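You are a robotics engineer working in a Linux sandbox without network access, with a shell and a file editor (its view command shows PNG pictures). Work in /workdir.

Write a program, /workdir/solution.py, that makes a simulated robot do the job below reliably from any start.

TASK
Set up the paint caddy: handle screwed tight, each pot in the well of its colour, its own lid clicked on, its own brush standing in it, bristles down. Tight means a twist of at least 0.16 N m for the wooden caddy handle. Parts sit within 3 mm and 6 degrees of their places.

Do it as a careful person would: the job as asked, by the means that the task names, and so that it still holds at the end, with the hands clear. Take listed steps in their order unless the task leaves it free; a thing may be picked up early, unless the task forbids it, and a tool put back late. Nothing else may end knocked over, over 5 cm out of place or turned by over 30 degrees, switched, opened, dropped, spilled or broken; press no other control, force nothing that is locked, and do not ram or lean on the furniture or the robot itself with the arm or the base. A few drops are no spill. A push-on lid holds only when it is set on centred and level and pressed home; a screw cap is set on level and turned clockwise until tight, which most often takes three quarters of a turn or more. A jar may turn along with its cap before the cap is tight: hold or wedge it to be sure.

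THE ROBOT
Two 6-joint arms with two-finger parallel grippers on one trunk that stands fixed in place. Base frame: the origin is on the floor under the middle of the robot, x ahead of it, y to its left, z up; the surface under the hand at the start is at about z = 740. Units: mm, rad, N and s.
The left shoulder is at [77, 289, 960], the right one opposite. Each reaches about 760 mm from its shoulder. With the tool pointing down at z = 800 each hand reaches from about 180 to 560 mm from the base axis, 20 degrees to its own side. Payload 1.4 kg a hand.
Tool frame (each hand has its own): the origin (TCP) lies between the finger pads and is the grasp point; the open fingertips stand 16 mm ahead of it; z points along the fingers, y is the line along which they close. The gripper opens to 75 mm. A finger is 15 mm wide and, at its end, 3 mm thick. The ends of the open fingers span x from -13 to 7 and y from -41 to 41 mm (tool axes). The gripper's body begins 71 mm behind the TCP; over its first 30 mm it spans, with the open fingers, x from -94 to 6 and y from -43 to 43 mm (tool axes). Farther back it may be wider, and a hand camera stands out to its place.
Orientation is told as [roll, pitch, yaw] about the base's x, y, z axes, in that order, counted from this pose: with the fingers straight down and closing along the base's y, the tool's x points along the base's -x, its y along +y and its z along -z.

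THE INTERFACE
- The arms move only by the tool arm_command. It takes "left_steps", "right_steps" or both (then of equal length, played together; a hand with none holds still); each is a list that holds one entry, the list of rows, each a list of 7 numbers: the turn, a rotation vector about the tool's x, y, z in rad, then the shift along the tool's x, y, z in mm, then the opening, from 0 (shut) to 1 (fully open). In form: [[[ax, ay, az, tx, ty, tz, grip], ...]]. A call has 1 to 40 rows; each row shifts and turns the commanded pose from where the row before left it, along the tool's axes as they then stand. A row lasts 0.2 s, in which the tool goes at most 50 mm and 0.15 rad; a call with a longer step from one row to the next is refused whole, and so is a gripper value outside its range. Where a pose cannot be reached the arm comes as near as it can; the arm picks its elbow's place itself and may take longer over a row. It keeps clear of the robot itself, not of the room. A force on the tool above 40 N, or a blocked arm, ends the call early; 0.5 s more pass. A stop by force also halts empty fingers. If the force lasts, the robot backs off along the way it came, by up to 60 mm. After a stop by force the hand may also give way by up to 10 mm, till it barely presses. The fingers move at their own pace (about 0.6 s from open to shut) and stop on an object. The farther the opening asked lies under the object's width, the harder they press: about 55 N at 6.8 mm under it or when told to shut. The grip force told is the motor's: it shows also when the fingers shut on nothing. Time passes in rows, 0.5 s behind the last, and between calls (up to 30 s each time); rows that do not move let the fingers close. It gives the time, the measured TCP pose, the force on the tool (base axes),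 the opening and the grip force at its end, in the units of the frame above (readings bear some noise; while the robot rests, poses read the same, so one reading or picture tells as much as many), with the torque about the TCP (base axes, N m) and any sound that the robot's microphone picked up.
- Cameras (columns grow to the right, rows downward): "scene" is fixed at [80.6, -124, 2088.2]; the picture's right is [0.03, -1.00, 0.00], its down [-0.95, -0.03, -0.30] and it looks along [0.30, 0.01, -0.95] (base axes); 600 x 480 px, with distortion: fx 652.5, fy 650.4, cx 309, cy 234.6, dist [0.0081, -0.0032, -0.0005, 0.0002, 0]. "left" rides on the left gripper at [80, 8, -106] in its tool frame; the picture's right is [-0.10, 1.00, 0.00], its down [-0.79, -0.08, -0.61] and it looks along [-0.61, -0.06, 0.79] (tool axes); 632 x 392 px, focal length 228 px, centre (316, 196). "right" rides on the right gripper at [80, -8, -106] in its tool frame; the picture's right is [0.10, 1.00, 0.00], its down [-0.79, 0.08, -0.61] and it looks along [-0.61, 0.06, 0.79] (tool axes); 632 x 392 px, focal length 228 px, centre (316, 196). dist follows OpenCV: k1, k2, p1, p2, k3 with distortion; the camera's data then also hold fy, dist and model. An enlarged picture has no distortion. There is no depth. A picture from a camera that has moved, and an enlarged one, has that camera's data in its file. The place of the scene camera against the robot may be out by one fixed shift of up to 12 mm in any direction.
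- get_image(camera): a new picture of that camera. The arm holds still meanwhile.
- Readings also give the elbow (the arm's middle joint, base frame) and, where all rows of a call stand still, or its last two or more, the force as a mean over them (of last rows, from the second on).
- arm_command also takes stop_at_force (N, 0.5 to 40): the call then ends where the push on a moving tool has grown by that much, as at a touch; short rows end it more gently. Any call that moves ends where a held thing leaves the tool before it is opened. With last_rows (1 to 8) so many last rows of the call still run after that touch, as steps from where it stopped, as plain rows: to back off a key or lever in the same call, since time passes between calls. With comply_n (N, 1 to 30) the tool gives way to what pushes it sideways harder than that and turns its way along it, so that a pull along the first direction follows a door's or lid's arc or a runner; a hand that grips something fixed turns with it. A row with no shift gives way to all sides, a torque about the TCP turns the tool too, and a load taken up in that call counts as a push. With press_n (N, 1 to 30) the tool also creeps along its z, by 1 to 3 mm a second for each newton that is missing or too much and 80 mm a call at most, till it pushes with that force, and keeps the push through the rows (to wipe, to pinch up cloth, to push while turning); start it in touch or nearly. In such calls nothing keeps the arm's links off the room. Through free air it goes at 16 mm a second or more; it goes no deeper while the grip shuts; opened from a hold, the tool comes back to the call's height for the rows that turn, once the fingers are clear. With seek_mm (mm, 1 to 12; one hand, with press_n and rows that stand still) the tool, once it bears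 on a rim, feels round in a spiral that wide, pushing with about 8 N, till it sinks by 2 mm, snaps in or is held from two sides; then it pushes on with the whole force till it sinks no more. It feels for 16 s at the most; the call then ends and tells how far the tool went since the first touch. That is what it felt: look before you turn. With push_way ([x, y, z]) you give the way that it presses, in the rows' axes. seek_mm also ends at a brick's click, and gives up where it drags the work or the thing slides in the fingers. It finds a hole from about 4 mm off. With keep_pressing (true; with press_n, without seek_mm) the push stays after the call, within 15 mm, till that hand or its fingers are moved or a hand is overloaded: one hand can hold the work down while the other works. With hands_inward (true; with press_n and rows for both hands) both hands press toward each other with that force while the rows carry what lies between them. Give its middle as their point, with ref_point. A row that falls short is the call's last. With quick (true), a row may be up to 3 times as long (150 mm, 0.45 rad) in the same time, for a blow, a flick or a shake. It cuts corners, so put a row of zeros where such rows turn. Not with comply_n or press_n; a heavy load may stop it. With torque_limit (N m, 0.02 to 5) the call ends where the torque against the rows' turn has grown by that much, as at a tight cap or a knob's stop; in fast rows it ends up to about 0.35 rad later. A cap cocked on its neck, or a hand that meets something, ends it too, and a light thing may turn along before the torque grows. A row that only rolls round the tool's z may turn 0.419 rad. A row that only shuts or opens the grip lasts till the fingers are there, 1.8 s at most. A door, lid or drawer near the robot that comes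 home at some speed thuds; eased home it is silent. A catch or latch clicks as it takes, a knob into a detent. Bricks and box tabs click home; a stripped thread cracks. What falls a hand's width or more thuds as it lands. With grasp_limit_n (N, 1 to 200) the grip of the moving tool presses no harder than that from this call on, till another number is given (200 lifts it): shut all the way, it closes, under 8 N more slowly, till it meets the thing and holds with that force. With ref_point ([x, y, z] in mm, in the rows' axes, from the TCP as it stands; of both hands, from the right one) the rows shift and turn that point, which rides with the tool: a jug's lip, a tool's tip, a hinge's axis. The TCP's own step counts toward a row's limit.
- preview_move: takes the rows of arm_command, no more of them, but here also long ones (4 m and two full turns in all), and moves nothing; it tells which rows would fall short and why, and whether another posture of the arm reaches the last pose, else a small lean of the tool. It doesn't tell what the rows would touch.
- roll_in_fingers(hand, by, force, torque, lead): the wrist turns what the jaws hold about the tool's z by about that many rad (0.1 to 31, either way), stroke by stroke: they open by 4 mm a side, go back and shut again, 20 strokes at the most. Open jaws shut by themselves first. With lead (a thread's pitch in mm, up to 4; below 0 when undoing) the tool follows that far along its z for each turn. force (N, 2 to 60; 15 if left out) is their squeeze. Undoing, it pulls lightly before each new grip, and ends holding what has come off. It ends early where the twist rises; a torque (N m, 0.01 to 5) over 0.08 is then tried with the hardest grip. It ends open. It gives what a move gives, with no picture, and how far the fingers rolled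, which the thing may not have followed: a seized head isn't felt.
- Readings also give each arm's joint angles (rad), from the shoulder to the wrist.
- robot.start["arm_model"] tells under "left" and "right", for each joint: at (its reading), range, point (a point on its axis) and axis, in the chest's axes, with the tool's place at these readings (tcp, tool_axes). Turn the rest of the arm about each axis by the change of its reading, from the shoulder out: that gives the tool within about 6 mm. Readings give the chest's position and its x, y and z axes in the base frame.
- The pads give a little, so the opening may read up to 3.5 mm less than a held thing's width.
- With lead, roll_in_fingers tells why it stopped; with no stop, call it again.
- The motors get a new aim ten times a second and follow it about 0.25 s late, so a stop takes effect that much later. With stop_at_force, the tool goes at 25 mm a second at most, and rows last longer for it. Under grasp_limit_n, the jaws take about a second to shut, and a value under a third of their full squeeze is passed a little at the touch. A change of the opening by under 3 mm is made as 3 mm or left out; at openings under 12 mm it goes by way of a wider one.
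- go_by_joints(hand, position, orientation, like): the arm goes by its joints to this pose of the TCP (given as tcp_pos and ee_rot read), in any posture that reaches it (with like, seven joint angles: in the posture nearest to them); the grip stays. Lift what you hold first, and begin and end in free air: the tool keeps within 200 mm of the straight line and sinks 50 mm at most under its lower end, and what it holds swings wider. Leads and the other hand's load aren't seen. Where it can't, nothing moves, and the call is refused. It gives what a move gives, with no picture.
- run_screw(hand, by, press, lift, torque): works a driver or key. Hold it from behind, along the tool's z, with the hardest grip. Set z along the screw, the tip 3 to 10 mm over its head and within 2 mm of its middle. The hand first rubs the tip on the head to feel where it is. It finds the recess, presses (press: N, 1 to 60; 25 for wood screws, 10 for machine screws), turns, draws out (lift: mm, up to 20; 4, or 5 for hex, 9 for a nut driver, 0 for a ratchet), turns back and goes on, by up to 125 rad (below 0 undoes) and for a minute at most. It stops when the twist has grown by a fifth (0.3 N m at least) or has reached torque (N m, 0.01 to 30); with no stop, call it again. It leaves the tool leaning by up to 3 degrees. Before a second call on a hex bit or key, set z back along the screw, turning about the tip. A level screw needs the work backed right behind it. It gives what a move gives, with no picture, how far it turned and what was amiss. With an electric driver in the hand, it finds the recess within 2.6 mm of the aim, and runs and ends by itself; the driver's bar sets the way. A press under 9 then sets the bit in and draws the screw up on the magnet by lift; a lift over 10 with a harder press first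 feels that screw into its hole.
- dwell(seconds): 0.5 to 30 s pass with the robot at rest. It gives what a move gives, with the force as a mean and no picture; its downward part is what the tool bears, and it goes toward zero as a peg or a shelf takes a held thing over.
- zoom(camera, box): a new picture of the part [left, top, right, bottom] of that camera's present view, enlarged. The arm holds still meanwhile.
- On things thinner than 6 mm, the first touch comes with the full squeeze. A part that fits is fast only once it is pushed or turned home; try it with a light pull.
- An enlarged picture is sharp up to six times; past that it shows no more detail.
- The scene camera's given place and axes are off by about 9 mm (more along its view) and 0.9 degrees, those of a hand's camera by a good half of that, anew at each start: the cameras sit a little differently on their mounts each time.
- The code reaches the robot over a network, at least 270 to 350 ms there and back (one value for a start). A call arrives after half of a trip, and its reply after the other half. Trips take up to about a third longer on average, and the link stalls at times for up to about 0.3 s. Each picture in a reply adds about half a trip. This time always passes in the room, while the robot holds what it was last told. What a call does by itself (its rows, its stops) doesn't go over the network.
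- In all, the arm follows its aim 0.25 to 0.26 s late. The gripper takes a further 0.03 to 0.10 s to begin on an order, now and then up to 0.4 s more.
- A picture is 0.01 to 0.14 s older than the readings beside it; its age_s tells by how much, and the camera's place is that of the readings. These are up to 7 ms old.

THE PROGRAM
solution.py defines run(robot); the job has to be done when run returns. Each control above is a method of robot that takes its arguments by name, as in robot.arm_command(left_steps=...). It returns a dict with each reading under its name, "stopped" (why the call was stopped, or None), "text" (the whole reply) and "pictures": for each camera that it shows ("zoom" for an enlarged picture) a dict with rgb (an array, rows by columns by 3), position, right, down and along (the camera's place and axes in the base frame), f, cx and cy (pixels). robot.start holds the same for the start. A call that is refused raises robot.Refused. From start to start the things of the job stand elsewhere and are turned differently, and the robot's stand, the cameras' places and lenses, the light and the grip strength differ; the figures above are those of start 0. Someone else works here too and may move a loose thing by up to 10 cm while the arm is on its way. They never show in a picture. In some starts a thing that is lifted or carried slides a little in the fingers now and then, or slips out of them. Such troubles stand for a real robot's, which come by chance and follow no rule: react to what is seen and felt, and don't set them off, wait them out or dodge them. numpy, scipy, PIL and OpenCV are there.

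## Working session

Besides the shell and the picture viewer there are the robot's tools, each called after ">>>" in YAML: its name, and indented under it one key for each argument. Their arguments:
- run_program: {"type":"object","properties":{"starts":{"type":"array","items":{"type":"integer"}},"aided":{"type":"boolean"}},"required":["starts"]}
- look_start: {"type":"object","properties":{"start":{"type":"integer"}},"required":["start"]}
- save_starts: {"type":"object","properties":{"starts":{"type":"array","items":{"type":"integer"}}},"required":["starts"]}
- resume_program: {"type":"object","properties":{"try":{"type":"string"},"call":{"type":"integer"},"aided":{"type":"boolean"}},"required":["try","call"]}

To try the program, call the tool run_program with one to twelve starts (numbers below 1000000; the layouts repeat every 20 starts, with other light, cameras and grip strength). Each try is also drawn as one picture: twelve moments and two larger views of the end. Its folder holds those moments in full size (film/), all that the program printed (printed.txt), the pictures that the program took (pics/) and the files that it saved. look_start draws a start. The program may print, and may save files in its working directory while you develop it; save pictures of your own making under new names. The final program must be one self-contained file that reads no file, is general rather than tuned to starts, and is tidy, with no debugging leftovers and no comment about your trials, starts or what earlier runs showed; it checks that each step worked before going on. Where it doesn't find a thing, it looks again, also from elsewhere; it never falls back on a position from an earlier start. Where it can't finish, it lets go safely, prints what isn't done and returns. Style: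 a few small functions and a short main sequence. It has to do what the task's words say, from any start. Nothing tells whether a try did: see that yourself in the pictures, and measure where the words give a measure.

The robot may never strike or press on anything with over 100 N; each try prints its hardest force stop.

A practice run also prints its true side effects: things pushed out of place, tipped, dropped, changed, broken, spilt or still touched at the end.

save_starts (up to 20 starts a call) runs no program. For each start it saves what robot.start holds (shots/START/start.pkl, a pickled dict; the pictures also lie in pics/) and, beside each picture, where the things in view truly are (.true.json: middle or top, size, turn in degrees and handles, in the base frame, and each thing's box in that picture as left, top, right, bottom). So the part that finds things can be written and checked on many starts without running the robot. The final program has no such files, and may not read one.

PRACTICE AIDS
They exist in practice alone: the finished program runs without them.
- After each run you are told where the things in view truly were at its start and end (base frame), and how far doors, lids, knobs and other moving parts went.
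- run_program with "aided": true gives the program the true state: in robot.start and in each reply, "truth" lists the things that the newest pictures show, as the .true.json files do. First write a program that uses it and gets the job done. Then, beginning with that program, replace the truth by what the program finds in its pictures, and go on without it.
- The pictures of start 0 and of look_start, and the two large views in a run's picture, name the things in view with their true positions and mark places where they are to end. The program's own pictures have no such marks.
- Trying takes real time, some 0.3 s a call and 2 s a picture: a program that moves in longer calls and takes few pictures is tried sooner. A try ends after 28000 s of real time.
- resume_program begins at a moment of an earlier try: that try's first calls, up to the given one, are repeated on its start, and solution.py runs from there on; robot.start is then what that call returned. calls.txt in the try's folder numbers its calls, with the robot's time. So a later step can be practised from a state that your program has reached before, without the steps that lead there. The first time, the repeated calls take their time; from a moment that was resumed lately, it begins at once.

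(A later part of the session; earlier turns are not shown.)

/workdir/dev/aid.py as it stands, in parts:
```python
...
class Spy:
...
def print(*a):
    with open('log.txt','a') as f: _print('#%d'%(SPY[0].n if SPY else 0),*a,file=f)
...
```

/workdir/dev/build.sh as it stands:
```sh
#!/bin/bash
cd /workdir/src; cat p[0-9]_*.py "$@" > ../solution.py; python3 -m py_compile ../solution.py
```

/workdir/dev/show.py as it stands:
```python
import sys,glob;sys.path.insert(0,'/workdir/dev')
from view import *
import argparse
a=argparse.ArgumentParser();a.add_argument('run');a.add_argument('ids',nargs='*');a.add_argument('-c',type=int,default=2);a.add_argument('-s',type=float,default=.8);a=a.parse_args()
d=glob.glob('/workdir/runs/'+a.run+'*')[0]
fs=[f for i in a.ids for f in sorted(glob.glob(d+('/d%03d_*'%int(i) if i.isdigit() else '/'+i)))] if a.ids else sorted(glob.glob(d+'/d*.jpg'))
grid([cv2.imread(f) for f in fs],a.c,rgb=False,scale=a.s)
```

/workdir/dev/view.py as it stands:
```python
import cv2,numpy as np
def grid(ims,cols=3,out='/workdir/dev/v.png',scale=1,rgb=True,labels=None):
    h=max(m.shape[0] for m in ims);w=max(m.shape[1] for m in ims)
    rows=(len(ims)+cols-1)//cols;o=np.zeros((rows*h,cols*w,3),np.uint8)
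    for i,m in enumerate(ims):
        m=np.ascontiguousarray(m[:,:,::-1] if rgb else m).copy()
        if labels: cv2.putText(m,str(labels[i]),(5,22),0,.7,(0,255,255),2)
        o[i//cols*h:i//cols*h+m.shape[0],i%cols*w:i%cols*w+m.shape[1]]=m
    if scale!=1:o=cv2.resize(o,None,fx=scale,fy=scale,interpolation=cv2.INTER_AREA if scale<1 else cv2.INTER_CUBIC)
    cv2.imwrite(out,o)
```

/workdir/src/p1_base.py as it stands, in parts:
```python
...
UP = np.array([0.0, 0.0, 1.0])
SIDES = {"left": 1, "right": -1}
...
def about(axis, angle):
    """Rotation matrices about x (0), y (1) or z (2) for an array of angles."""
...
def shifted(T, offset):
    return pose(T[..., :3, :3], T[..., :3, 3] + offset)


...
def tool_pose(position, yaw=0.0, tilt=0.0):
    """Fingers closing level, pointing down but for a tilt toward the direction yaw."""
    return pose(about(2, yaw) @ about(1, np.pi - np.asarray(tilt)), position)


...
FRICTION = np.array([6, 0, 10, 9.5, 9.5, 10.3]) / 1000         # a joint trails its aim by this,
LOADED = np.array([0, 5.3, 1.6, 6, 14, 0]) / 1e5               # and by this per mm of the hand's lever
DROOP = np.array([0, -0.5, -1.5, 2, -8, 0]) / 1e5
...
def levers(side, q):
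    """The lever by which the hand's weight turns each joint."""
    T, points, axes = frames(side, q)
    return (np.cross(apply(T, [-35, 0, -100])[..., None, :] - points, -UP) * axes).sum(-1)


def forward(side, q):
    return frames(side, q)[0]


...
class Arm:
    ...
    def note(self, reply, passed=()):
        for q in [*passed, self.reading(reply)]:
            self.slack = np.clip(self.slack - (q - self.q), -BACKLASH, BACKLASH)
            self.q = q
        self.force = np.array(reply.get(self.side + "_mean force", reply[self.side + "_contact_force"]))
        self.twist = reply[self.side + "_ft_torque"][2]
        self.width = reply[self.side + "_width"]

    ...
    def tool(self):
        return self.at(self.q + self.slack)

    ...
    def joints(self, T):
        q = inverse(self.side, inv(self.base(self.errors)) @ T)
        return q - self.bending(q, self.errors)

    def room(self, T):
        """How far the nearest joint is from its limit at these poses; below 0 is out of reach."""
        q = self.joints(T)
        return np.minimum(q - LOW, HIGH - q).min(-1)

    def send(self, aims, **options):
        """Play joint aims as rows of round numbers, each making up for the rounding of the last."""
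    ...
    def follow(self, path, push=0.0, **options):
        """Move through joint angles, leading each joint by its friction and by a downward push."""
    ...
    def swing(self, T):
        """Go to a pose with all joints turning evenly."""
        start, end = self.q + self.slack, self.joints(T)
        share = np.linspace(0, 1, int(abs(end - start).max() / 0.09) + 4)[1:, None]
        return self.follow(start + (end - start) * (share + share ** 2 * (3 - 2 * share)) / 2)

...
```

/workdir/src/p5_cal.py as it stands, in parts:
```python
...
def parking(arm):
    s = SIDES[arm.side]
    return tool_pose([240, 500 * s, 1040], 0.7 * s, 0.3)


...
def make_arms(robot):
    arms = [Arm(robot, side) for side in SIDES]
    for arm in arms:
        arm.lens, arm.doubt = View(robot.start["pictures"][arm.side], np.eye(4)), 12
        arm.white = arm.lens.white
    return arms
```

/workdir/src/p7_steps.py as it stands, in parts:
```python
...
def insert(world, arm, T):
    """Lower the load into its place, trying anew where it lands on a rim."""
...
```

>>> run_program:
  starts: [22,43,51,55]
  aided: true

```text
start 22: the program ran to its end; ended at 1693 s after 848 calls; force stops 0; side effects: none; picture: runs/026_start22/film.png
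truly, at the start (base frame, mm): paint caddy middle [472.0, 36.0, 764.0], turned -92.0 degrees; red paint pot middle [529.0, 262.0, 771.0], turned -19.0 degrees; red chubby brush middle [433.0, -250.0, 822.0], turned -78.0 degrees; yellow paint pot middle [520.0, 428.0, 771.0], turned 75.0 degrees; yellow chubby brush middle [442.0, -295.0, 822.0], turned -78.0 degrees; green paint pot middle [652.0, 279.0, 771.0], turned -166.0 degrees; green chubby brush middle [452.0, -340.0, 822.0], turned -78.0 degrees; blue paint pot middle [612.0, 116.0, 771.0], turned 43.0 degrees; blue chubby brush middle [423.0, -205.0, 822.0], turned -78.0 degrees; wooden caddy handle middle [273.0, 174.0, 757.0], turned -115.0 degrees; red funnel lid middle [331.0, -96.0, 751.0], turned -93.0 degrees; yellow funnel lid middle [435.0, 363.0, 751.0], turned 174.0 degrees; green funnel lid middle [365.0, 170.0, 751.0], turned 73.0 degrees; blue funnel lid middle [598.0, -60.0, 751.0], turned 64.0 degrees; brush block middle [438.0, -273.0, 764.0], turned -78.0 degrees
truly, at the end (base frame, mm): paint caddy middle [473.0, 35.0, 764.0], turned -92.0 degrees; red paint pot middle [483.0, 173.0, 779.0], turned -9.0 degrees; red chubby brush middle [483.0, 173.0, 826.0], turned -48.0 degrees; yellow paint pot middle [481.0, 97.0, 779.0], turned 110.0 degrees; yellow chubby brush middle [481.0, 96.0, 826.0], turned 6.0 degrees; green paint pot middle [476.0, -28.0, 779.0], turned -143.0 degrees; green chubby brush middle [476.0, -28.0, 827.0], turned -38.0 degrees; blue paint pot middle [475.0, -102.0, 779.0], turned -2.0 degrees; blue chubby brush middle [476.0, -102.0, 827.0], turned -69.0 degrees; wooden caddy handle middle [479.0, 35.0, 827.0], turned -163.0 degrees; red funnel lid middle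 [483.0, 173.0, 811.0], turned -60.0 degrees; yellow funnel lid middle [481.0, 97.0, 811.0], turned 78.0 degrees; green funnel lid middle [476.0, -28.0, 811.0], turned 90.0 degrees; blue funnel lid middle [475.0, -102.0, 811.0], turned 51.0 degrees; brush block middle [437.0, -273.0, 764.0], turned -78.0 degrees
Setback: the green lid is not seen in the fingers
Setback: the green lid is not seen in the fingers
Setback: the green lid is not seen in the fingers
Setback: the green lid is not seen in the fingers
Not done: []

start 43: the program ran to its end; ended at 1689 s after 808 calls; force stops 0; side effects: none; picture: runs/026_start43/film.png
truly, at the start (base frame, mm): paint caddy middle [493.0, 29.0, 764.0], turned -87.0 degrees; red paint pot middle [330.0, 402.0, 771.0], turned 50.0 degrees; red chubby brush middle [532.0, -258.0, 822.0], turned -69.0 degrees; yellow paint pot middle [579.0, 453.0, 771.0], turned -60.0 degrees; yellow chubby brush middle [549.0, -301.0, 822.0], turned -69.0 degrees; green paint pot middle [277.0, 184.0, 771.0], turned 11.0 degrees; green chubby brush middle [565.0, -344.0, 822.0], turned -69.0 degrees; blue paint pot middle [586.0, 273.0, 771.0], turned 176.0 degrees; blue chubby brush middle [516.0, -215.0, 822.0], turned -69.0 degrees; wooden caddy handle middle [638.0, -109.0, 757.0], turned -54.0 degrees; red funnel lid middle [309.0, -100.0, 751.0], turned 134.0 degrees; yellow funnel lid middle [473.0, 262.0, 751.0], turned 53.0 degrees; green funnel lid middle [425.0, -205.0, 751.0], turned 43.0 degrees; blue funnel lid middle [371.0, 135.0, 751.0], turned -137.0 degrees; brush block middle [541.0, -280.0, 764.0], turned -69.0 degrees
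truly, at the end (base frame, mm): paint caddy middle [493.0, 29.0, 764.0], turned -88.0 degrees; red paint pot middle [492.0, 167.0, 779.0], turned 11.0 degrees; red chubby brush middle [532.0, -258.0, 822.0], turned -69.0 degrees; yellow paint pot middle [630.0, 485.0, 764.0], turned -55.0 degrees; yellow chubby brush middle [549.0, -301.0, 822.0], turned -69.0 degrees; green paint pot middle [277.0, 184.0, 771.0], turned 11.0 degrees; green chubby brush middle [565.0, -344.0, 822.0], turned -69.0 degrees; blue paint pot middle [586.0, 273.0, 771.0], turned 176.0 degrees; blue chubby brush middle [516.0, -215.0, 822.0], turned -69.0 degrees; wooden caddy handle middle [499.0, 30.0, 827.0], turned -159.0 degrees; red funnel lid middle [309.0, -100.0, 751.0], turned 134.0 degrees; yellow funnel lid middle [473.0, 262.0, 751.0], turned 53.0 degrees; green funnel lid middle [425.0, -205.0, 751.0], turned 43.0 degrees; blue funnel lid middle [371.0, 135.0, 751.0], turned -137.0 degrees; leaflet middle [815.0, 142.0, 873.0], turned -90.0 degrees
Setback: the brown handle is not seen in the fingers
Setback: the brown handle is not seen in the fingers
Setback: the brown handle is not where it was
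Setback: the brown handle does not go in
Setback: the left arm was stopped: stopped in row 5 (left hand): the held thing left the tool; the commanded pose is now the measured one
Setback: the yellow pot is not where it was
Setback: the yellow pot is not where it was
Setback: the yellow pot is not where it was
Setback: the yellow pot is not where it was
Setback: the yellow pot is not where it was
Not done: ['yellow pot', 'green pot', 'blue pot', 'red lid', 'yellow lid', 'green lid', 'blue lid', 'red brush', 'yellow brush', 'green brush', 'blue brush']

start 51: the program ran to its end; ended at 1046 s after 496 calls; force stops 0; side effects: caddy lid red is still touched; caddy lid red does not stay where it was left; picture: runs/026_start51/film.png
truly, at the start (base frame, mm): paint caddy middle [450.0, 32.0, 764.0], turned -103.0 degrees; red paint pot middle [421.0, 338.0, 771.0], turned 103.0 degrees; red chubby brush middle [426.0, -340.0, 822.0], turned -62.0 degrees; yellow paint pot middle [270.0, 314.0, 771.0], turned 16.0 degrees; yellow chubby brush middle [448.0, -380.0, 822.0], turned -62.0 degrees; green paint pot middle [585.0, 75.0, 771.0], turned -70.0 degrees; green chubby brush middle [470.0, -420.0, 822.0], turned -62.0 degrees; blue paint pot middle [559.0, 331.0, 771.0], turned 106.0 degrees; blue chubby brush middle [404.0, -299.0, 822.0], turned -62.0 degrees; wooden caddy handle middle [597.0, -190.0, 757.0], turned -75.0 degrees; red funnel lid middle [604.0, -76.0, 751.0], turned -127.0 degrees; yellow funnel lid middle [282.0, -63.0, 751.0], turned 165.0 degrees; green funnel lid middle [314.0, -187.0, 751.0], turned 106.0 degrees; blue funnel lid middle [309.0, 66.0, 751.0], turned 20.0 degrees; brush block middle [437.0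, -360.0, 764.0], turned -62.0 degrees
truly, at the end (base frame, mm): paint caddy middle [450.0, 32.0, 764.0], turned -104.0 degrees; red paint pot middle [488.0, 163.0, 779.0], turned 77.0 degrees; red chubby brush middle [426.0, -340.0, 822.0], turned -62.0 degrees; yellow paint pot middle [470.0, 91.0, 779.0], turned 44.0 degrees; yellow chubby brush middle [448.0, -380.0, 822.0], turned -62.0 degrees; green paint pot middle [441.0, -30.0, 779.0], turned -78.0 degrees; green chubby brush middle [470.0, -420.0, 822.0], turned -62.0 degrees; blue paint pot middle [422.0, -102.0, 779.0], turned 33.0 degrees; blue chubby brush middle [404.0, -299.0, 822.0], turned -62.0 degrees; wooden caddy handle middle [455.0, 31.0, 827.0], turned -89.0 degrees; red funnel lid middle [345.0, 256.0, 786.0], turned -103.0 degrees; yellow funnel lid middle [282.0, -63.0, 751.0], turned 165.0 degrees; green funnel lid middle [314.0, -187.0, 751.0], turned 106.0 degrees; blue funnel lid middle [309.0, 66.0, 751.0], turned 20.0 degrees
Setback: the brown handle is not seen in the fingers
Setback: the red lid is not seen in the fingers
Setback: the red lid is not seen in the fingers
Setback: the red lid is not seen in the fingers
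Setback: the red lid is not seen in the fingers
Setback: the red lid is not seen in the fingers
Setback: the red lid is not seen in the fingers
Setback: the red lid is not seen in the fingers
Setback: the red lid is not seen in the fingers
Setback: the red lid is not seen in the fingers
Not done: ['red lid', 'yellow lid', 'green lid', 'blue lid', 'red brush', 'yellow brush', 'green brush', 'blue brush']

start 55: the program ran to its end; ended at 916 s after 398 calls; force stops 0; side effects: none; picture: runs/026_start55/film.png
truly, at the start (base frame, mm): paint caddy middle [430.0, 150.0, 764.0], turned -90.0 degrees; red paint pot middle [357.0, 497.0, 771.0], turned 9.0 degrees; red chubby brush middle [531.0, -158.0, 822.0], turned -128.0 degrees; yellow paint pot middle [321.0, 203.0, 771.0], turned 174.0 degrees; yellow chubby brush middle [503.0, -195.0, 822.0], turned -128.0 degrees; green paint pot middle [440.0, 408.0, 771.0], turned -53.0 degrees; green chubby brush middle [475.0, -231.0, 822.0], turned -128.0 degrees; blue paint pot middle [528.0, 169.0, 771.0], turned -39.0 degrees; blue chubby brush middle [559.0, -122.0, 822.0], turned -128.0 degrees; wooden caddy handle middle [316.0, 93.0, 757.0], turned -129.0 degrees; red funnel lid middle [364.0, -127.0, 751.0], turned -102.0 degrees; yellow funnel lid middle [332.0, 391.0, 751.0], turned 18.0 degrees; green funnel lid middle [532.0, 34.0, 751.0], turned -23.0 degrees; blue funnel lid middle [230.0, 252.0, 751.0], turned -58.0 degrees; brush block middle [517.0, -176.0, 764.0], turned -128.0 degrees; leaflet middle [694.0, 172.0, 873.0], turned -93.0 degrees
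truly, at the end (base frame, mm): paint caddy middle [430.0, 150.0, 764.0], turned -90.0 degrees; red paint pot middle [357.0, 497.0, 771.0], turned 9.0 degrees; red chubby brush middle [531.0, -158.0, 822.0], turned -128.0 degrees; yellow paint pot middle [321.0, 203.0, 771.0], turned 174.0 degrees; yellow chubby brush middle [503.0, -195.0, 822.0], turned -128.0 degrees; green paint pot middle [440.0, 408.0, 771.0], turned -53.0 degrees; green chubby brush middle [475.0, -231.0, 822.0], turned -128.0 degrees; blue paint pot middle [528.0, 169.0, 771.0], turned -39.0 degrees; blue chubby brush middle [559.0, -122.0, 822.0], turned -128.0 degrees; wooden caddy handle middle [176.0, 159.0, 757.0], turned -8.0 degrees; red funnel lid middle [364.0, -127.0, 751.0], turned -102.0 degrees; yellow funnel lid middle [332.0, 391.0, 751.0], turned 18.0 degrees; green funnel lid middle [532.0, 34.0, 751.0], turned -23.0 degrees; blue funnel lid middle [230.0, 252.0, 751.0], turned -58.0 degrees
Setback: the brown handle is not where it was
Setback: the brown handle is not to be seen
Setback: the brown handle is not to be seen
Setback: the brown handle is not to be seen
Setback: the brown handle is not to be seen
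Setback: the brown handle is not to be seen
Setback: the brown handle is not to be seen
Setback: the brown handle is not to be seen
Setback: the brown handle is not to be seen
Setback: the brown handle is not to be seen
Not done: ['brown handle', 'red pot', 'yellow pot', 'green pot', 'blue pot', 'red lid', 'yellow lid', 'green lid', 'blue lid', 'red brush', 'yellow brush', 'green brush', 'blue brush']
```

```bash
cd /workdir; cat > dev/brief.sh <<'E'
#!/bin/bash
for d in /workdir/runs/$1*; do echo "## $d"; grep -E "=====|Setback|STOPPED|CHECK|nudge|tight way|!|press|locate|Giving" $d/log.txt | grep -v "locate brush block" | cut -c1-${2:-140}; done
E
chmod +x dev/brief.sh; dev/brief.sh 026_start22
```

```text
## /workdir/runs/026_start22
#85 ===== brown handle left tilt 38.0 stop [310.  40. 740.]
#103 ===== brown handle left tilt 15.0 stop None
#130 press [-1.9  0.4 14. ] [ 1.4 -1.2  1.1]
#144 press [-1.   1.7 14.2] [-2.8  1.7  3.2]
#162 press [-0.1  0.4  8.9] [ 1.1 -1.2  0.2]
#344 nudge [ 8. 32.] 0.32
#348 nudge [ 8. 32. 34.] 0.35
#353 CHECK brown handle 126 0.8 [ 0.3  0.4 -0.7] [ 0.5 -0.3] ([478.0, 35.0, 827.0], -164.0, 0)
#353 ===== red pot left tilt 8.0 stop None
#371 press [-0.3 -0.  -0.4] [ 1.8 -1.   1.4]
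#376 CHECK red pot 67 1.0 [ 0.6  0.3 -1.2] [0.2 0. ] ([483.0, 172.0, 779.0], -9.0, 0)
#376 ===== yellow pot left tilt 8.0 stop None
#394 press [0.1 0.1 0.4] [ 0.7 -0.7  5.3]
#399 CHECK yellow pot 67 1.0 [ 0.5 -0.1 -1.3] [-0.1 -0.4] ([480.0, 97.0, 779.0], 114.0, 0)
#399 ===== green pot left tilt 52.0 stop None
#417 press [0.7 0.1 1.2] [-1.5  2.3  3.5]
#422 CHECK green pot 61 0.94 [-1.1  1.4 -1. ] [1.2 0.6] ([476.0, -26.0, 779.0], -139.0, 0)
#422 ===== blue pot left tilt 30.0 stop None
#440 press [-0.2  0.5 -1. ] [-2.4  1.3  2.1]
#445 CHECK blue pot 66 1.0 [ 1.   0.2 -1.4] [ 0.6 -1. ] ([473.0, -101.0, 779.0], -2.0, 0)
#445 ===== red lid left tilt 15.0 stop None
#462 press [-1.   0.7  2.1] [ 1.5 -0.2  0.9]
#467    ! heard: snap
#472 CHECK red lid 63 0.79 [0.4 0.1 0.2] [-0.9  0.6] ([483.0, 172.0, 811.0], -59.0, 0)
#472 ===== yellow lid left tilt 15.0 stop None
#481 tight way left 0.3
#489 press [-2.2  0.7  1.8] [-0.7  0.7  0.3]
#494    ! heard: snap
#499 CHECK yellow lid 62 0.78 [ 0.9 -0.2 -0.1] [0.1 1. ] ([480.0, 97.0, 811.0], 82.0, 0)
#499 ===== green lid right tilt 23.0 stop None
#518 press [-0.5  0.2  8.4] [-1.3 -1.   3.5]
#524 Setback: the green lid is not seen in the fingers
#527 Setback: the green lid is not seen in the fingers
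#571 ===== green lid right tilt 15.0 stop None
#592 Setback: the green lid is not seen in the fingers
#595 Setback: the green lid is not seen in the fingers
#639 ===== green lid right tilt 15.0 stop None
#659 press [-1.4 -1.4  0.9] [0.4 0.  2.3]
#663    ! heard: snap
#668 CHECK green lid 62 0.78 [-0.3 -0.3 -0.2] [0.4 1.2] ([476.0, -27.0, 811.0], 89.0, 0)
#668 ===== blue lid right tilt 30.0 stop None
#688 press [-3.7 -1.   5. ] [1.7 0.1 1.6]
#692    ! heard: snap
#697 CHECK blue lid 57 0.71 [-1.  1.  0.] [-0.7 -0.6] ([475.0, -101.0, 811.0], 50.0, 0)
#697 ===== red brush right tilt 52.0 stop None
#715 press [-1.1 -2.5  6.9] [ 0.8  1.4 -0.8]
#720 CHECK red brush 65 0.98 [0.  0.5 1.7] [0.7 0.9] ([483.0, 173.0, 826.0], -48.0, 0)
#720 ===== yellow brush right tilt 38.0 stop None
#741 press [ 3.9  4.5 19.8] [0.5 1.6 0.1]
#760 press [-0.8 -0.4 -1.9] [-0.5 -0.5  5. ]
#765 CHECK yellow brush 74 0.97 [ 0.4 -0.1  1.4] [0.6 1.4] ([481.0, 96.0, 826.0], 6.0, 0)
#765 ===== green brush right tilt 23.0 stop None
#783 press [-2.2 -0.9 -1.4] [-1.4 -0.7  0.8]
#788 CHECK green brush 78 1.0 [ 1.6 -1.3  1.9] [0.4 0.5] ([476.0, -28.0, 827.0], -38.0, 0)
#788 ===== blue brush right tilt 15.0 stop None
#809 press [-1.  -0.1  0.1] [-2.1 -1.1  1.9]
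#814 CHECK blue brush 80 1.0 [1.6 0.  2.1] [ 0.5 -0. ] ([476.0, -102.0, 827.0], -69.0, 1)
```

```bash
cd /workdir; awk -F'[# ]' '$2>=499 && $2<=530' runs/026_start22/log.txt | cut -c1-170; grep -n -B12 -m2 "red lid is not seen" runs/026_start51/log.txt | cut -c1-170; python3 dev/show.py 026_start22 "d51[0-9]_held*" "d52[0-9]_held*" -c 3 -s 0.55
```

```text
#499 caddy 164 0.93 [ 0.4 -0.7 -0.2] [466.4  30.7 772.1] -92.4 ([472.0, 35.0, 764.0], -92.0, 0)
#499 CHECK yellow lid 62 0.78 [ 0.9 -0.2 -0.1] [0.1 1. ] ([480.0, 97.0, 811.0], 82.0, 0)
#499 ===== green lid right tilt 23.0 stop None
#503 see green lid 63 0.79 [0.4 0.1 0.6] [361.1 166.8 751.6] ([365.0, 170.0, 751.0], 73.0, 0)
#505 see green lid 64 0.8 [ 0.1 -0.2 -0.3] [361.2 166.6 751.3] ([365.0, 170.0, 751.0], 73.0, 0)
#507 at [ 0.5 -0.6 -0.3] [-0.1  0.   0.9]
#508 width 54.3
#510 held green lid 28 1.0 [-0.1  1.2 -2.3] [-1.3  0.8] [361.3 166.4 789.1] ([366.0, 167.0, 790.0], 73.0, 0)
#513 held green lid 54 0.98 [-0.6 -1.3  1.9] [ 1.2 -0.6] [467.2 -33.4 838.9] ([473.0, -30.0, 839.0], 65.0, 1)
#513 caddy 217 0.9 [-1.4  0.7 -0.2] [467.1  32.1 772. ] -92.2 ([472.0, 35.0, 764.0], -92.0, 0)
#513 pot 33 1.0 [ 0.3  0.4 -0. ]
#513    miss [-4.6 -4.1 14. ]
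#516 held green lid 36 0.65 [ 0.1  0.3 -0.1] [ 0.4 -0.1] [471.9 -29.5 824.5] ([478.0, -26.0, 825.0], 64.0, 0)
#516 caddy 184 0.89 [ 0.  -0.8 -0.1] [466.4  32.1 771.8] -92.2 ([472.0, 35.0, 764.0], -92.0, 0)
#516 pot 26 1.0 [ 0.4  0.8 -0. ]
#516    miss [ 0.8 -0.8 -0.5]
#517 down 4 [ 0.5 -0.   7.7] [-0.3 -0.7  4.7]
#518 press [-0.5  0.2  8.4] [-1.3 -1.   3.5]
#521 held green lid 43 0.78 [-0. -0. -0.] [-0.1  0.1] [470.1 -30.3 828.6] ([476.0, -28.0, 828.0], 65.0, 2)
#521 caddy 199 0.92 [-0.7  0.2  0.6] [466.6  32.8 772.4] -92.1 ([472.0, 35.0, 764.0], -92.0, 0)
#521 pot 28 1.0 [-0.2 -0.  -0. ]
#521    miss [-0.5 -1.3  2.6]
#524 held green lid 33 0.61 [0.  0.1 0. ] [ 0.1 -0.2] [470.2 -29.  824.8] ([476.0, -26.0, 825.0], 65.0, 1)
#524 held green lid 33 0.6 [-0.  0.  0.] [ 0.1 -0.1] [470.2 -29.  824.8] ([476.0, -26.0, 825.0], 65.0, 1)
#524 Setback: the green lid is not seen in the fingers
#527 held green lid 0 0.0 [ 0. -0.  0.] [-0.  0.] [310.8 -40.4 784.3] ([317.0, -39.0, 785.0], 61.0, 1)
#527 held green lid 0 0.0 [ 0. -0.  0.] [-0.  0.] [310.8 -40.4 784.3] ([317.0, -39.0, 785.0], 61.0, 1)
#527 Setback: the green lid is not seen in the fingers
#530 held green lid 48 0.87 [-0.  -0.2  0.1] [-0.3 -0.1] [310.5 -39.5 785.3] ([317.0, -38.0, 786.0], 61.0, 1)
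185-#452 down 1 [ 0.1 -0.3  1.2] [0.4 0.  0.4]
186-#453 press [-0.4  0.2 -1.1] [ 1.5 -1.8  1.2]
187-#458 caddy 116 0.96 [ 0.1  0.2 -0. ] [455.   33.5 771.8] -103.6 ([450.0, 32.0, 764.0], -104.0, 0)
188-#458 CHECK blue pot 66 1.0 [ 2.   0.5 -1.6] [ 0.9 -1.5] ([422.0, -102.0, 779.0], 33.0, 0)
189-#458 ===== red lid right tilt 45.0 stop None
190-#462 see red lid 69 0.86 [-1.6 -0.1  0.8] [610.2 -74.1 751.8] ([604.0, -76.0, 751.0], -127.0, 0)
191-#464 see red lid 66 0.82 [ 0.1  0.3 -0.1] [610.3 -73.8 751.7] ([604.0, -76.0, 751.0], -127.0, 0)
192-#466 at [ 0.2  0.5 -0.4] [ 0.4 -0.1  0.8]
193-#467 width 54.7
194-#469 held red lid 26 0.93 [ 0.9  0.1 -0.1] [-0.4  1. ] [610.3 -74.5 790.9] ([603.0, -77.0, 790.0], -127.0, 0)
195-#472 held red lid 32 0.52 [ 1.9  1.8 -1.4] [-0.8  1.2] [493.1 166.9 831.8] ([484.0, 163.0, 834.0], -116.0, 0)
196-#472 held red lid 24 0.38 [ 1.3  1.3 -2.4] [-3.2  3.5] [493.  166.8 830.8] ([484.0, 163.0, 834.0], -116.0, 0)
197:#472 Setback: the red lid is not seen in the fingers
198-#475 held red lid 0 0.0 [ 0. -0. -0.] [ 0. -0.] [348.2 258.2 777.7] ([342.0, 256.0, 778.0], -103.0, 0)
199-#475 held red lid 0 0.0 [ 0. -0. -0.] [ 0. -0.] [348.2 258.2 777.7] ([342.0, 256.0, 778.0], -103.0, 0)
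200:#475 Setback: the red lid is not seen in the fingers
```

View /workdir/dev/v.png

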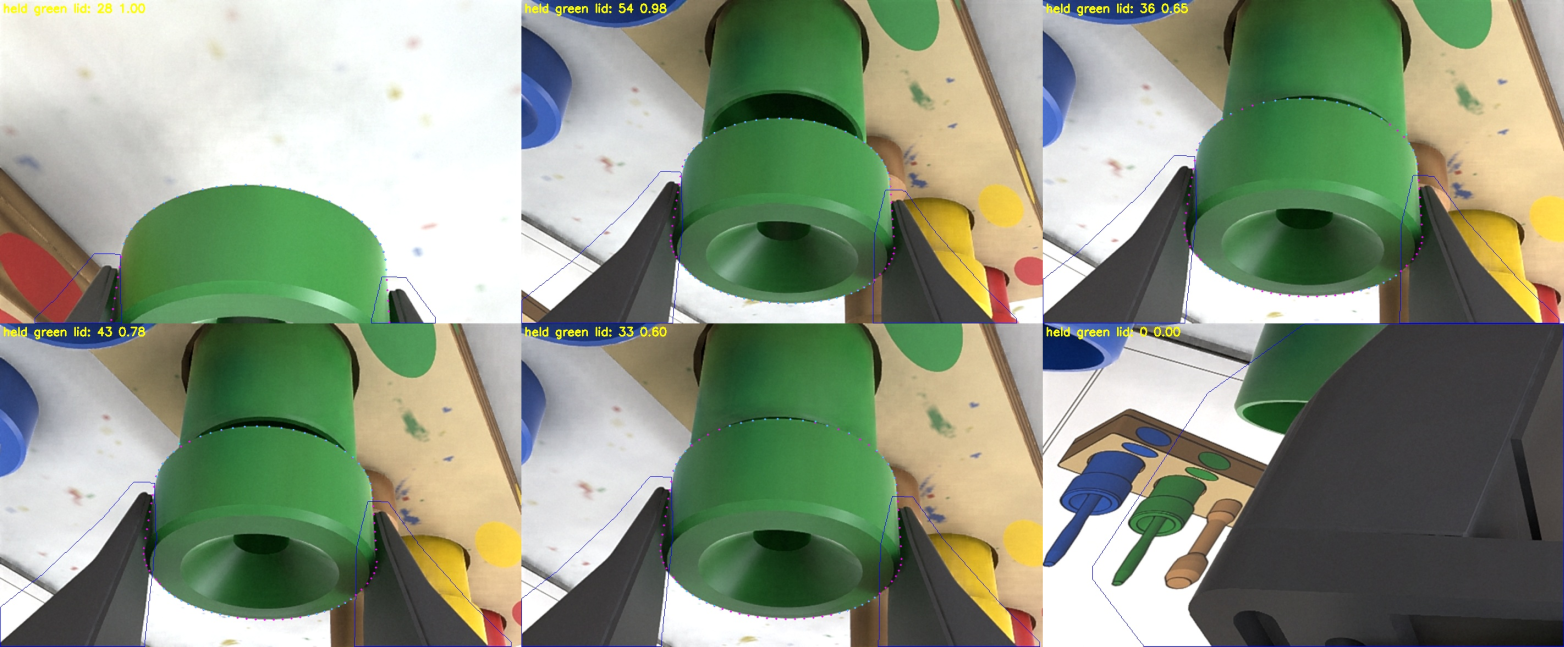

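```bash
cd /workdir; grep -v -E "found|stroke|^#[0-9]+ caddy|^#[0-9]+     \(" runs/026_start43/log.txt | awk -F'[# ]' '$2>=80' | cut -c1-150 | grep -v -E "miss|seated" | head -90; echo; grep -v -E "found" runs/026_start55/log.txt | awk -F'[# ]' '$2>=80' | cut -c1-150 | head -14
```

```text
#85 locate brush block [(0.53, 462, 0.74), (0.42, 315, 0.54), (0.4, 279, 0.47)]
#85 locate green pot [(0.6, 136, 0.4), (0.56, 106, 0.95), (0.21, 14, 0.12)]
#85 ===== brown handle right tilt 35.0 stop [330.  20. 740.]
#87 see brown handle 142 0.94 [-4.1 -2.1 -0.8] [ 635.8 -111.5  756.2] ([638.0, -109.0, 757.0], -54.0, 88)
#89 see brown handle 135 0.93 [-0.3  0.7  0.6] [ 635.9 -110.7  755.8] ([638.0, -109.0, 757.0], -54.0, 88)
#91 at [-1.4 -0.8 -1.6] [-1.1 -0.3  0.9]
#92 width 19.0
#94 held brown handle 49 0.75 [-1.8  0.2  3.8] [1.7 1.9] [ 631.1 -109.5  797.9] ([634.0, -110.0, 799.0], -131.0, 88)
#96 held brown handle 0 0.0 [0. 0. 0.] [0. 0.] [330.5  18.7 831.9] ([334.0, 16.0, 831.0], -54.0, 0)
#96 held brown handle 0 0.0 [0. 0. 0.] [0. 0.] [330.5  18.7 831.9] ([334.0, 16.0, 831.0], -54.0, 0)
#96 Setback: the brown handle is not seen in the fingers
#100 held brown handle 19 1.19 [ 1.8 -1.2 -1.3] [ 0.7 -1.3] [390.1 -79.8 828.2] ([392.0, -81.0, 828.0], 139.0, 3)
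#100 held brown handle 18 1.2 [ 1.4 -0.7 -4.8] [-1.6 -3.7] [391.1 -83.4 824.6] ([392.0, -81.0, 828.0], 139.0, 3)
#100 Setback: the brown handle is not seen in the fingers
#103 held brown handle 69 0.84 [ 2.  -1.3 -0.3] [-0.9 -1.3] [389.1 -81.  830.3] ([392.0, -81.0, 829.0], 139.0, 3)
#106 set [1.  1.3 0.6] [ 0.4 -0.9  2.1]
#110 see brown handle 21 0.25 [ 2.6 -7.   0.1] [393.8 -85.  794.6] ([389.0, -78.0, 815.0], 134.0, 11)
#110 Setback: the brown handle is not where it was
#147 locate brush block [(0.53, 436, 0.69), (0.42, 292, 0.5), (0.4, 290, 0.48)]
#147 locate green pot [(0.6, 133, 0.4), (0.54, 107, 0.96), (0.2, 17, 0.15)]
#147 ===== brown handle left tilt 23.0 stop None
#149 see brown handle 141 0.87 [ 2.1  0.5 -1.2] [382.7 -69.  793.3] ([383.0, -70.0, 795.0], 129.0, 0)
#151 see brown handle 146 0.88 [-1.4 -1.3 -0.3] [381.4 -70.3 793. ] ([383.0, -70.0, 795.0], 129.0, 0)
#153 at [ 0.2 -0.2  1.4] [ 0.3 -0.   0.5]
#154 width 34.8
#156 held brown handle 107 0.96 [-0.5 -0.8  0.8] [-0.4  0.5] [379.3 -68.9 834.6] ([381.0, -69.0, 835.0], 129.0, 1)
#159 held brown handle 137 0.97 [ 0.3 -0.3 -0.9] [0.2 0.2] [496.8  33.1 856.7] ([498.0, 31.0, 858.0], -161.0, 1)
#162 held brown handle 139 0.97 [-0.   0.1  0.1] [0. 0.] [495.9  32.4 845.3] ([497.0, 31.0, 846.0], -161.0, 0)
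#165 held brown handle 141 0.99 [ 0.  -0.1 -0.1] [0. 0.] [496.2  30.8 848.4] ([497.0, 30.0, 849.0], -161.0, 0)
#168 held brown handle 141 0.99 [0. 0. 0.] [0. 0.] [495.9  30.9 847.5] ([498.0, 30.0, 849.0], -161.0, 0)
#171 held brown handle 140 0.98 [-0.  0. -0.] [0. 0.] [495.8  30.6 847.4] ([498.0, 30.0, 849.0], -161.0, 0)
#173 down 10 [-2.3  1.7 13.1] [ 0.3 -0.7  8.1]
#174 press [-2.8  0.6 12.6] [-1.1  1.4  6. ]
#177 held brown handle 139 0.98 [0.  0.1 0. ] [ 0.1 -0. ] [495.7  30.2 850.3] ([497.0, 29.0, 851.0], -161.0, 1)
#180 held brown handle 134 0.94 [-0. -0. -0.] [0. 0.] [495.8  31.7 845.2] ([497.0, 30.0, 846.0], -161.0, 1)
#183 held brown handle 140 0.99 [ 0.  -0.  -0.1] [0.1 0. ] [501.1  27.6 851.5] ([502.0, 26.0, 851.0], -161.0, 1)
#186 held brown handle 132 0.92 [ 0.  -0.   0.1] [-0.1 -0. ] [495.   31.6 845.5] ([496.0, 30.0, 846.0], -161.0, 1)
#189 held brown handle 136 0.96 [-0.  0. -0.] [0. 0.] [497.4  30.2 850.6] ([498.0, 28.0, 852.0], -161.0, 0)
#190 down 10 [-3.2  1.6 12.7] [-0.7 -0.5  5.4]
#191 press [-3.2  2.  12. ] [-1.6  0.3  5.8]
#194 held brown handle 139 0.98 [-0.  -0.2  0.1] [-0.1  0. ] [497.1  31.  851.3] ([498.0, 29.0, 853.0], -161.0, 0)
#197 held brown handle 135 0.96 [-0.  0.  0.] [-0.  0.] [497.6  32.1 845.4] ([499.0, 30.0, 847.0], -161.0, 0)
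#200 held brown handle 137 0.97 [ 0.  0. -0.] [ 0. -0.] [498.4  30.8 851. ] ([499.0, 29.0, 852.0], -161.0, 0)
#203 held brown handle 136 0.96 [-0. -0.  0.] [-0.  0.] [497.3  31.5 846.6] ([498.0, 30.0, 848.0], -161.0, 0)
#206 held brown handle 134 0.95 [-0.   0.1  0.1] [ 0. -0.] [497.   32.5 846.1] ([499.0, 31.0, 849.0], -161.0, 0)
#208 down 10 [-2.   1.7 14.8] [ 0.4 -0.   5.2]
#209 press [-2.1  1.5 14.7] [-0.8  0.6  5.8]
#212 held brown handle 139 0.99 [-0.   0.1 -0.1] [0.1 0. ] [497.   30.9 848.7] ([498.0, 30.0, 850.0], -161.0, 1)
#215 held brown handle 137 0.96 [ 0.1 -0.  -0. ] [-0. -0.] [493.8  30.8 845.8] ([495.0, 30.0, 846.0], -161.0, 0)
#218 held brown handle 136 0.96 [-0.  0.  0.] [-0. -0.] [494.6  29.5 848.4] ([496.0, 28.0, 849.0], -161.0, 0)
#221 held brown handle 138 0.97 [-0. -0. -0.] [0. 0.] [496.5  30.8 849.5] ([498.0, 29.0, 851.0], -161.0, 0)
#222 down 10 [-1.5  0.5 14.1] [-0.1 -0.6  5.3]
#223 press [-1.7  0.3 13.7] [-0.4 -0.3  6.3]
#226 held brown handle 140 0.99 [ 0.   0.1 -0. ] [0.1 0. ] [495.7  30.6 850.2] ([497.0, 29.0, 851.0], -161.0, 0)
#229 held brown handle 138 0.97 [-0.1 -0.   0. ] [-0.  0.] [496.4  32.4 845.4] ([497.0, 31.0, 846.0], -161.0, 0)
#232 held brown handle 138 0.97 [0.1 0.  0. ] [-0.  -0.1] [496.2  32.8 846.8] ([498.0, 31.0, 849.0], -161.0, 0)
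#235 held brown handle 139 0.98 [ 0.  -0.1 -0.1] [0.1 0. ] [497.   33.4 847.4] ([498.0, 32.0, 849.0], -161.0, 0)
#238 held brown handle 135 0.96 [-0.   0.1  0.1] [0. 0.] [496.   31.8 846.1] ([497.0, 31.0, 847.0], -161.0, 0)
#240 down 10 [-2.  -0.4 12.4] [ 1.  -1.1  6.5]
#241 press [-0.9  0.6 12. ] [-2.8  1.6  2.8]
#244 held brown handle 138 0.98 [ 0. -0.  0.] [-0. -0.] [496.2  31.3 852.1] ([497.0, 30.0, 853.0], -161.0, 0)
#247 held brown handle 140 0.99 [0. 0. 0.] [ 0. -0.] [496.5  29.9 846.7] ([498.0, 29.0, 848.0], -160.0, 0)
#250 held brown handle 136 0.96 [-0.   0.1  0. ] [0. 0.] [496.6  29.6 845.1] ([498.0, 28.0, 845.0], -160.0, 0)
#253 held brown handle 136 0.96 [ 0.  -0.  -0.1] [0. 0.] [497.6  28.4 849.3] ([499.0, 27.0, 850.0], -160.0, 0)
#254 down 10 [-1.5  1.3 13.8] [ 2.1 -1.6  1.5]
#255 press [-2.   1.1 11.9] [-1.7  1.   2. ]
#258 held brown handle 139 0.98 [ 0.1 -0.   0. ] [-0. -0.] [497.4  27.6 849.4] ([499.0, 27.0, 851.0], -160.0, 1)
#261 held brown handle 137 0.97 [-0.   0.1  0.1] [-0. -0.] [499.   31.  846.8] ([500.0, 29.0, 848.0], -160.0, 0)
#264 held brown handle 138 0.97 [ 0.1 -0.  -0.1] [ 0.1 -0. ] [499.9  33.  846.3] ([501.0, 31.0, 847.0], -160.0, 0)
#265 down 10 [ 0.2  1.4 14. ] [ 1.8 -1.8  1.5]
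#266 press [-0.7  0.3 13.1] [-2.1  2.   2.5]
#269 held brown handle 137 0.98 [-0.1  0.  -0. ] [0.  0.1] [501.   30.8 855.8] ([502.0, 31.0, 855.0], -160.0, 0)
#272 held brown handle 137 0.96 [ 0. -0. -0.] [ 0. -0.] [495.1  27.1 851.5] ([496.0, 26.0, 852.0], -160.0, 0)
#275 held brown handle 140 0.99 [-0.  0.  0.] [ 0. -0.] [494.7  27.5 850.2] ([496.0, 26.0, 850.0], -160.0, 0)
#276 down 10 [ 0.7 -0.2 14.2] [ 2.2 -1.9  0.5]
#277 press [-0.2  0.4 12.4] [ 2.  -1.5  2.5]
#278 Setback: the brown handle does not go in
#281 held brown handle 51 0.96 [-0.8  0.9  0. ] [0.5 0.4] [388.6  40.8 828.8] ([391.0, 41.0, 830.0], 141.0, 0)
#284 set [-0.1  0.3 -1. ] [ 1.2 -1.1  1.6]
#288 see brown handle 146 0.89 [ 0.3  0.1 -1.4] [390.   41.  793.1] ([392.0, 41.0, 795.0], 141.0, 0)
#322 locate brush block [(0.53, 483, 0.77), (0.42, 323, 0.55), (0.4, 284, 0.48)]
#322 locate green pot [(0.6, 133, 0.4), (0.56, 103, 0.92), (0.21, 10, 0.09)]
#322 ===== brown handle left tilt 23.0 stop None
#324 see brown handle 143 0.88 [ 1.6  0.1 -1.2] [390.2  41.5 793.3] ([392.0, 41.0, 795.0], 141.0, 0)
#326 see brown handle 147 0.89 [-0.7 -0.4 -0.2] [389.5  41.1 793.1] ([392.0, 41.0, 795.0], 141.0, 0)
#328 at [0.6 0.3 1.6] [0.  0.2 0.9]
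#329 width 34.8
#331 held brown handle 102 0.9 [ 0.8 -1.   2.2] [-0.4 -0.2] [388.8  41.3 837.6] ([391.0, 42.0, 838.0], 141.0, 0)
#334 held brown handle 140 0.99 [ 0.3 -0.3 -1.1] [0.3 0.3] [498.3  30.1 858.7] ([500.0, 29.0, 860.0], -159.0, 1)
#337 held brown handle 137 0.96 [-0.  -0.   0.1] [-0.1 -0. ] [496.1  31.5 844.5] ([498.0, 31.0, 845.0], -159.0, 1)

#85 locate red pot [(0.64, 132, 0.39), (0.61, 182, 0.93), (0.2, 46, 0.25)]
#85 locate blue lid [(0.55, 11, 11.0), (0.21, 9, 0.13), (0.2, 0, 0.0)]
#85 locate blue lid [(0.55, 11, 11.0), (0.35, 13, 0.35), (0.27, 21, 0.38)]
#85 ===== brown handle left tilt 38.0 stop [310.  60. 740.]
#88 see brown handle 143 0.92 [-3.4  1.1 -0.7] [312.8  94.5 756.7] ([316.0, 93.0, 757.0], -129.0, 88)
#90 see brown handle 139 0.89 [ 0.5  0.3 -1.1] [312.4  93.5 757. ] ([316.0, 93.0, 757.0], -129.0, 88)
#92 at [-3.3  1.6  0.2] [-0.2  0.6  0.8]
#93 at [-1.1  0.3  0.6] [-1.1  0.4  0.2]
#94 width 18.8
#96 held brown handle 50 0.91 [-9.  -0.6  3.7] [-0.8  5.7] [311.8  98.5 796.2] ([314.0, 94.0, 799.0], -113.0, 88)
#98 held brown handle 67 0.89 [-2.3  0.6 -0.2] [0.4 1.2] [311.8  61.8 833.3] ([312.0, 54.0, 831.0], -126.0, 1)
#101 set [-0.1  0.5  3.2] [-0.3 -2.2  2.2]
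#105 see brown handle 0 0.0 [0. 0. 0.] [310.   60.7 794.5] ([273.0, 130.0, 757.0], -22.0, 88)
#105 Setback: the brown handle is not where it was
```

```bash
cd /workdir; cat > dev/e14.py <<'E'

def run(robot):
    robot=Spy(robot);arms=make_arms(robot);rng=np.random.default_rng(0);logs={}
    for a in arms: a.swing(parking(a))
    for a in arms:
        s=SIDES[a.side]
        for k in range(6):
            while 1:
                T=tool_pose([rng.uniform(380,600),s*rng.uniform(-100,250),rng.uniform(935,950)],rng.uniform(-1.2,1.2),rng.uniform(0,.9))
                if a.room(T)>.1 and a.room(shifted(T,UP*25))>.1 and (T@a.eye)[2,3]>950 and (T@a.eye)[0,3]>190: break
            for mode in 'ABC':
                a.swing(shifted(T,UP*20));fix=np.zeros(6);E=[]
                for it in range(5):
                    a.bias*=0
                    hs=np.array([5,10,15,15,12,9,6,3,0.]);path=a.joints(shifted(T,UP*hs[:,None]))
                    w=np.sign(path[-1]-path[3])
                    if mode in 'BC':
                        need=np.maximum(.012-abs(path[-1]-path[3]),0)
                        path=path-w*need*(hs/15)[:,None]
                    if mode=='C':
                        hs=np.array([7,15,15,10,5,0.]);path=a.joints(shifted(T,UP*hs[:,None]))-w*need*(hs/15)[:,None]
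                    a.follow(path+fix);E.append(a.tool[:3,3]-T[:3,3])
                    if it<4: fix=fix+(a.joints(T)-a.q-a.slack)*(1 if it==0 else .6)
                p=a.tool[:3,3];a.follow(a.joints(shifted(T,-UP*np.array([[3.],[6]])))+fix);E.append(a.tool[:3,3]-p+6*UP)
                logs.setdefault(mode,[]).append(E)
        a.swing(parking(a))
    np.set_printoptions(precision=2)
    for m,E in logs.items():
        E=np.array(E);print(m,'lateral rms',np.sqrt((E[...,:2]**2).sum(-1).mean(0)),'max',norm(E[...,:2],axis=-1).max(0),'z',np.sqrt((E[...,2]**2).mean(0)))
E
dev/build.sh ../dev/aid.py ../dev/e14.py
```

```text
(no output)
```

>>> run_program:
  starts: [43]
  aided: true

```text
start 43: the program ran to its end; ended at 694 s after 256 calls; force stops 0; side effects: none; picture: runs/027_start43/film.png
truly, at the start (base frame, mm): paint caddy middle [493.0, 29.0, 764.0], turned -87.0 degrees; red paint pot middle [330.0, 402.0, 771.0], turned 50.0 degrees; red chubby brush middle [532.0, -258.0, 822.0], turned -69.0 degrees; yellow paint pot middle [579.0, 453.0, 771.0], turned -60.0 degrees; yellow chubby brush middle [549.0, -301.0, 822.0], turned -69.0 degrees; green paint pot middle [277.0, 184.0, 771.0], turned 11.0 degrees; green chubby brush middle [565.0, -344.0, 822.0], turned -69.0 degrees; blue paint pot middle [586.0, 273.0, 771.0], turned 176.0 degrees; blue chubby brush middle [516.0, -215.0, 822.0], turned -69.0 degrees; wooden caddy handle middle [638.0, -109.0, 757.0], turned -54.0 degrees; red funnel lid middle [309.0, -100.0, 751.0], turned 134.0 degrees; yellow funnel lid middle [473.0, 262.0, 751.0], turned 53.0 degrees; green funnel lid middle [425.0, -205.0, 751.0], turned 43.0 degrees; blue funnel lid middle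 [371.0, 135.0, 751.0], turned -137.0 degrees; brush block middle [541.0, -280.0, 764.0], turned -69.0 degrees
truly, at the end (base frame, mm): paint caddy middle [493.0, 29.0, 764.0], turned -87.0 degrees; red paint pot middle [330.0, 402.0, 771.0], turned 50.0 degrees; red chubby brush middle [532.0, -258.0, 822.0], turned -69.0 degrees; yellow paint pot middle [579.0, 453.0, 771.0], turned -60.0 degrees; yellow chubby brush middle [549.0, -301.0, 822.0], turned -69.0 degrees; green paint pot middle [277.0, 184.0, 771.0], turned 11.0 degrees; green chubby brush middle [565.0, -344.0, 822.0], turned -69.0 degrees; blue paint pot middle [586.0, 273.0, 771.0], turned 176.0 degrees; blue chubby brush middle [516.0, -215.0, 822.0], turned -69.0 degrees; wooden caddy handle middle [638.0, -109.0, 757.0], turned -54.0 degrees; red funnel lid middle [309.0, -100.0, 751.0], turned 134.0 degrees; yellow funnel lid middle [473.0, 262.0, 751.0], turned 53.0 degrees; green funnel lid middle [425.0, -205.0, 751.0], turned 43.0 degrees; blue funnel lid middle [371.0, 135.0, 751.0], turned -137.0 degrees
```

```bash
cd /workdir; cat runs/027*/log.txt | cut -c1-220
```

```text
#256 A lateral rms [1.04 1.56 1.27 1.02 1.33 1.52] max [1.81 2.75 2.84 1.7  2.34 2.72] z [1.64 1.86 2.51 1.97 1.67 1.94]
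#256 B lateral rms [1.37 1.8  1.01 1.19 1.31 1.15] max [2.66 3.56 2.2  3.   2.16 1.7 ] z [0.8  1.71 1.16 0.61 1.18 1.43]
#256 C lateral rms [1.28 1.63 1.08 1.   1.42 1.27] max [2.44 3.15 1.72 1.72 2.35 2.6 ] z [1.05 1.25 1.15 0.99 1.11 1.95]
```

```bash
cd /workdir; cat > dev/e15.py <<'E'

def byj(a,q):
    T=forward(a.side,q)
    r=a.robot.go_by_joints(hand=a.side,position=T[:3,3].tolist(),orientation=Rotation.from_matrix(T[:3,:3]@about(1,np.pi)).as_euler('xyz').tolist(),like=np.insert(q,2,0).tolist())
    a.commanded=T;a.aim=q;a.note(r)
def run(robot):
    robot=Spy(robot);arms=make_arms(robot);rng=np.random.default_rng(0);logs={}
    for a in arms: a.swing(parking(a))
    a=arms[0];s=1
    for k in range(4):
        while 1:
            T=tool_pose([rng.uniform(380,600),s*rng.uniform(-100,250),rng.uniform(935,950)],rng.uniform(-1.2,1.2),rng.uniform(0,.9))
            if a.room(T)>.1 and a.room(shifted(T,UP*25))>.1 and (T@a.eye)[2,3]>950 and (T@a.eye)[0,3]>190: break
        q=a.joints(T);top=a.joints(shifted(T,UP*15));w=np.sign(q-top);top=q-w*np.maximum(abs(q-top),.015)
        lv=levers(a.side,q);F=w*(FRICTION+LOADED*abs(lv));q1=q+F+DROOP*lv;q0=top-F+DROOP*lv;qm=top+F+DROOP*lv
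        a.swing(shifted(T,UP*20))
        for mode in ('rows','slow','long','joints'):
            E=[]
            for it in range(5):
                if mode=='joints':
                    a.send([q0]*3);byj(a,q1)
                else:
                    n={'rows':4,'slow':12,'long':4}[mode]
                    a.note(a.send([q0]*3+list(np.linspace(qm,q1,n))+[q1]*(10 if mode=='long' else 2)))
                E.append(np.r_[(a.q-q)*1000,forward(a.side,a.q)[:3,3]-forward(a.side,q)[:3,3]])
            print(k,mode.ljust(6),np.mean(E,0),np.std(E,0))
    a.swing(parking(a))
E
dev/build.sh ../dev/aid.py ../dev/e15.py
```

```text
(no output)
```

>>> run_program:
  starts: [43]
  aided: true

```text
start 43: the program ran to its end; ended at 312 s after 107 calls; force stops 0; side effects: none; picture: runs/028_start43/film.png
truly, at the start (base frame, mm): paint caddy middle [493.0, 29.0, 764.0], turned -87.0 degrees; red paint pot middle [330.0, 402.0, 771.0], turned 50.0 degrees; red chubby brush middle [532.0, -258.0, 822.0], turned -69.0 degrees; yellow paint pot middle [579.0, 453.0, 771.0], turned -60.0 degrees; yellow chubby brush middle [549.0, -301.0, 822.0], turned -69.0 degrees; green paint pot middle [277.0, 184.0, 771.0], turned 11.0 degrees; green chubby brush middle [565.0, -344.0, 822.0], turned -69.0 degrees; blue paint pot middle [586.0, 273.0, 771.0], turned 176.0 degrees; blue chubby brush middle [516.0, -215.0, 822.0], turned -69.0 degrees; wooden caddy handle middle [638.0, -109.0, 757.0], turned -54.0 degrees; red funnel lid middle [309.0, -100.0, 751.0], turned 134.0 degrees; yellow funnel lid middle [473.0, 262.0, 751.0], turned 53.0 degrees; green funnel lid middle [425.0, -205.0, 751.0], turned 43.0 degrees; blue funnel lid middle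 [371.0, 135.0, 751.0], turned -137.0 degrees; brush block middle [541.0, -280.0, 764.0], turned -69.0 degrees
truly, at the end (base frame, mm): paint caddy middle [493.0, 29.0, 764.0], turned -87.0 degrees; red paint pot middle [330.0, 402.0, 771.0], turned 50.0 degrees; red chubby brush middle [532.0, -258.0, 822.0], turned -69.0 degrees; yellow paint pot middle [579.0, 453.0, 771.0], turned -60.0 degrees; yellow chubby brush middle [549.0, -301.0, 822.0], turned -69.0 degrees; green paint pot middle [277.0, 184.0, 771.0], turned 11.0 degrees; green chubby brush middle [565.0, -344.0, 822.0], turned -69.0 degrees; blue paint pot middle [586.0, 273.0, 771.0], turned 176.0 degrees; blue chubby brush middle [516.0, -215.0, 822.0], turned -69.0 degrees; wooden caddy handle middle [638.0, -109.0, 757.0], turned -54.0 degrees; red funnel lid middle [309.0, -100.0, 751.0], turned 134.0 degrees; yellow funnel lid middle [473.0, 262.0, 751.0], turned 53.0 degrees; green funnel lid middle [425.0, -205.0, 751.0], turned 43.0 degrees; blue funnel lid middle [371.0, 135.0, 751.0], turned -137.0 degrees
```

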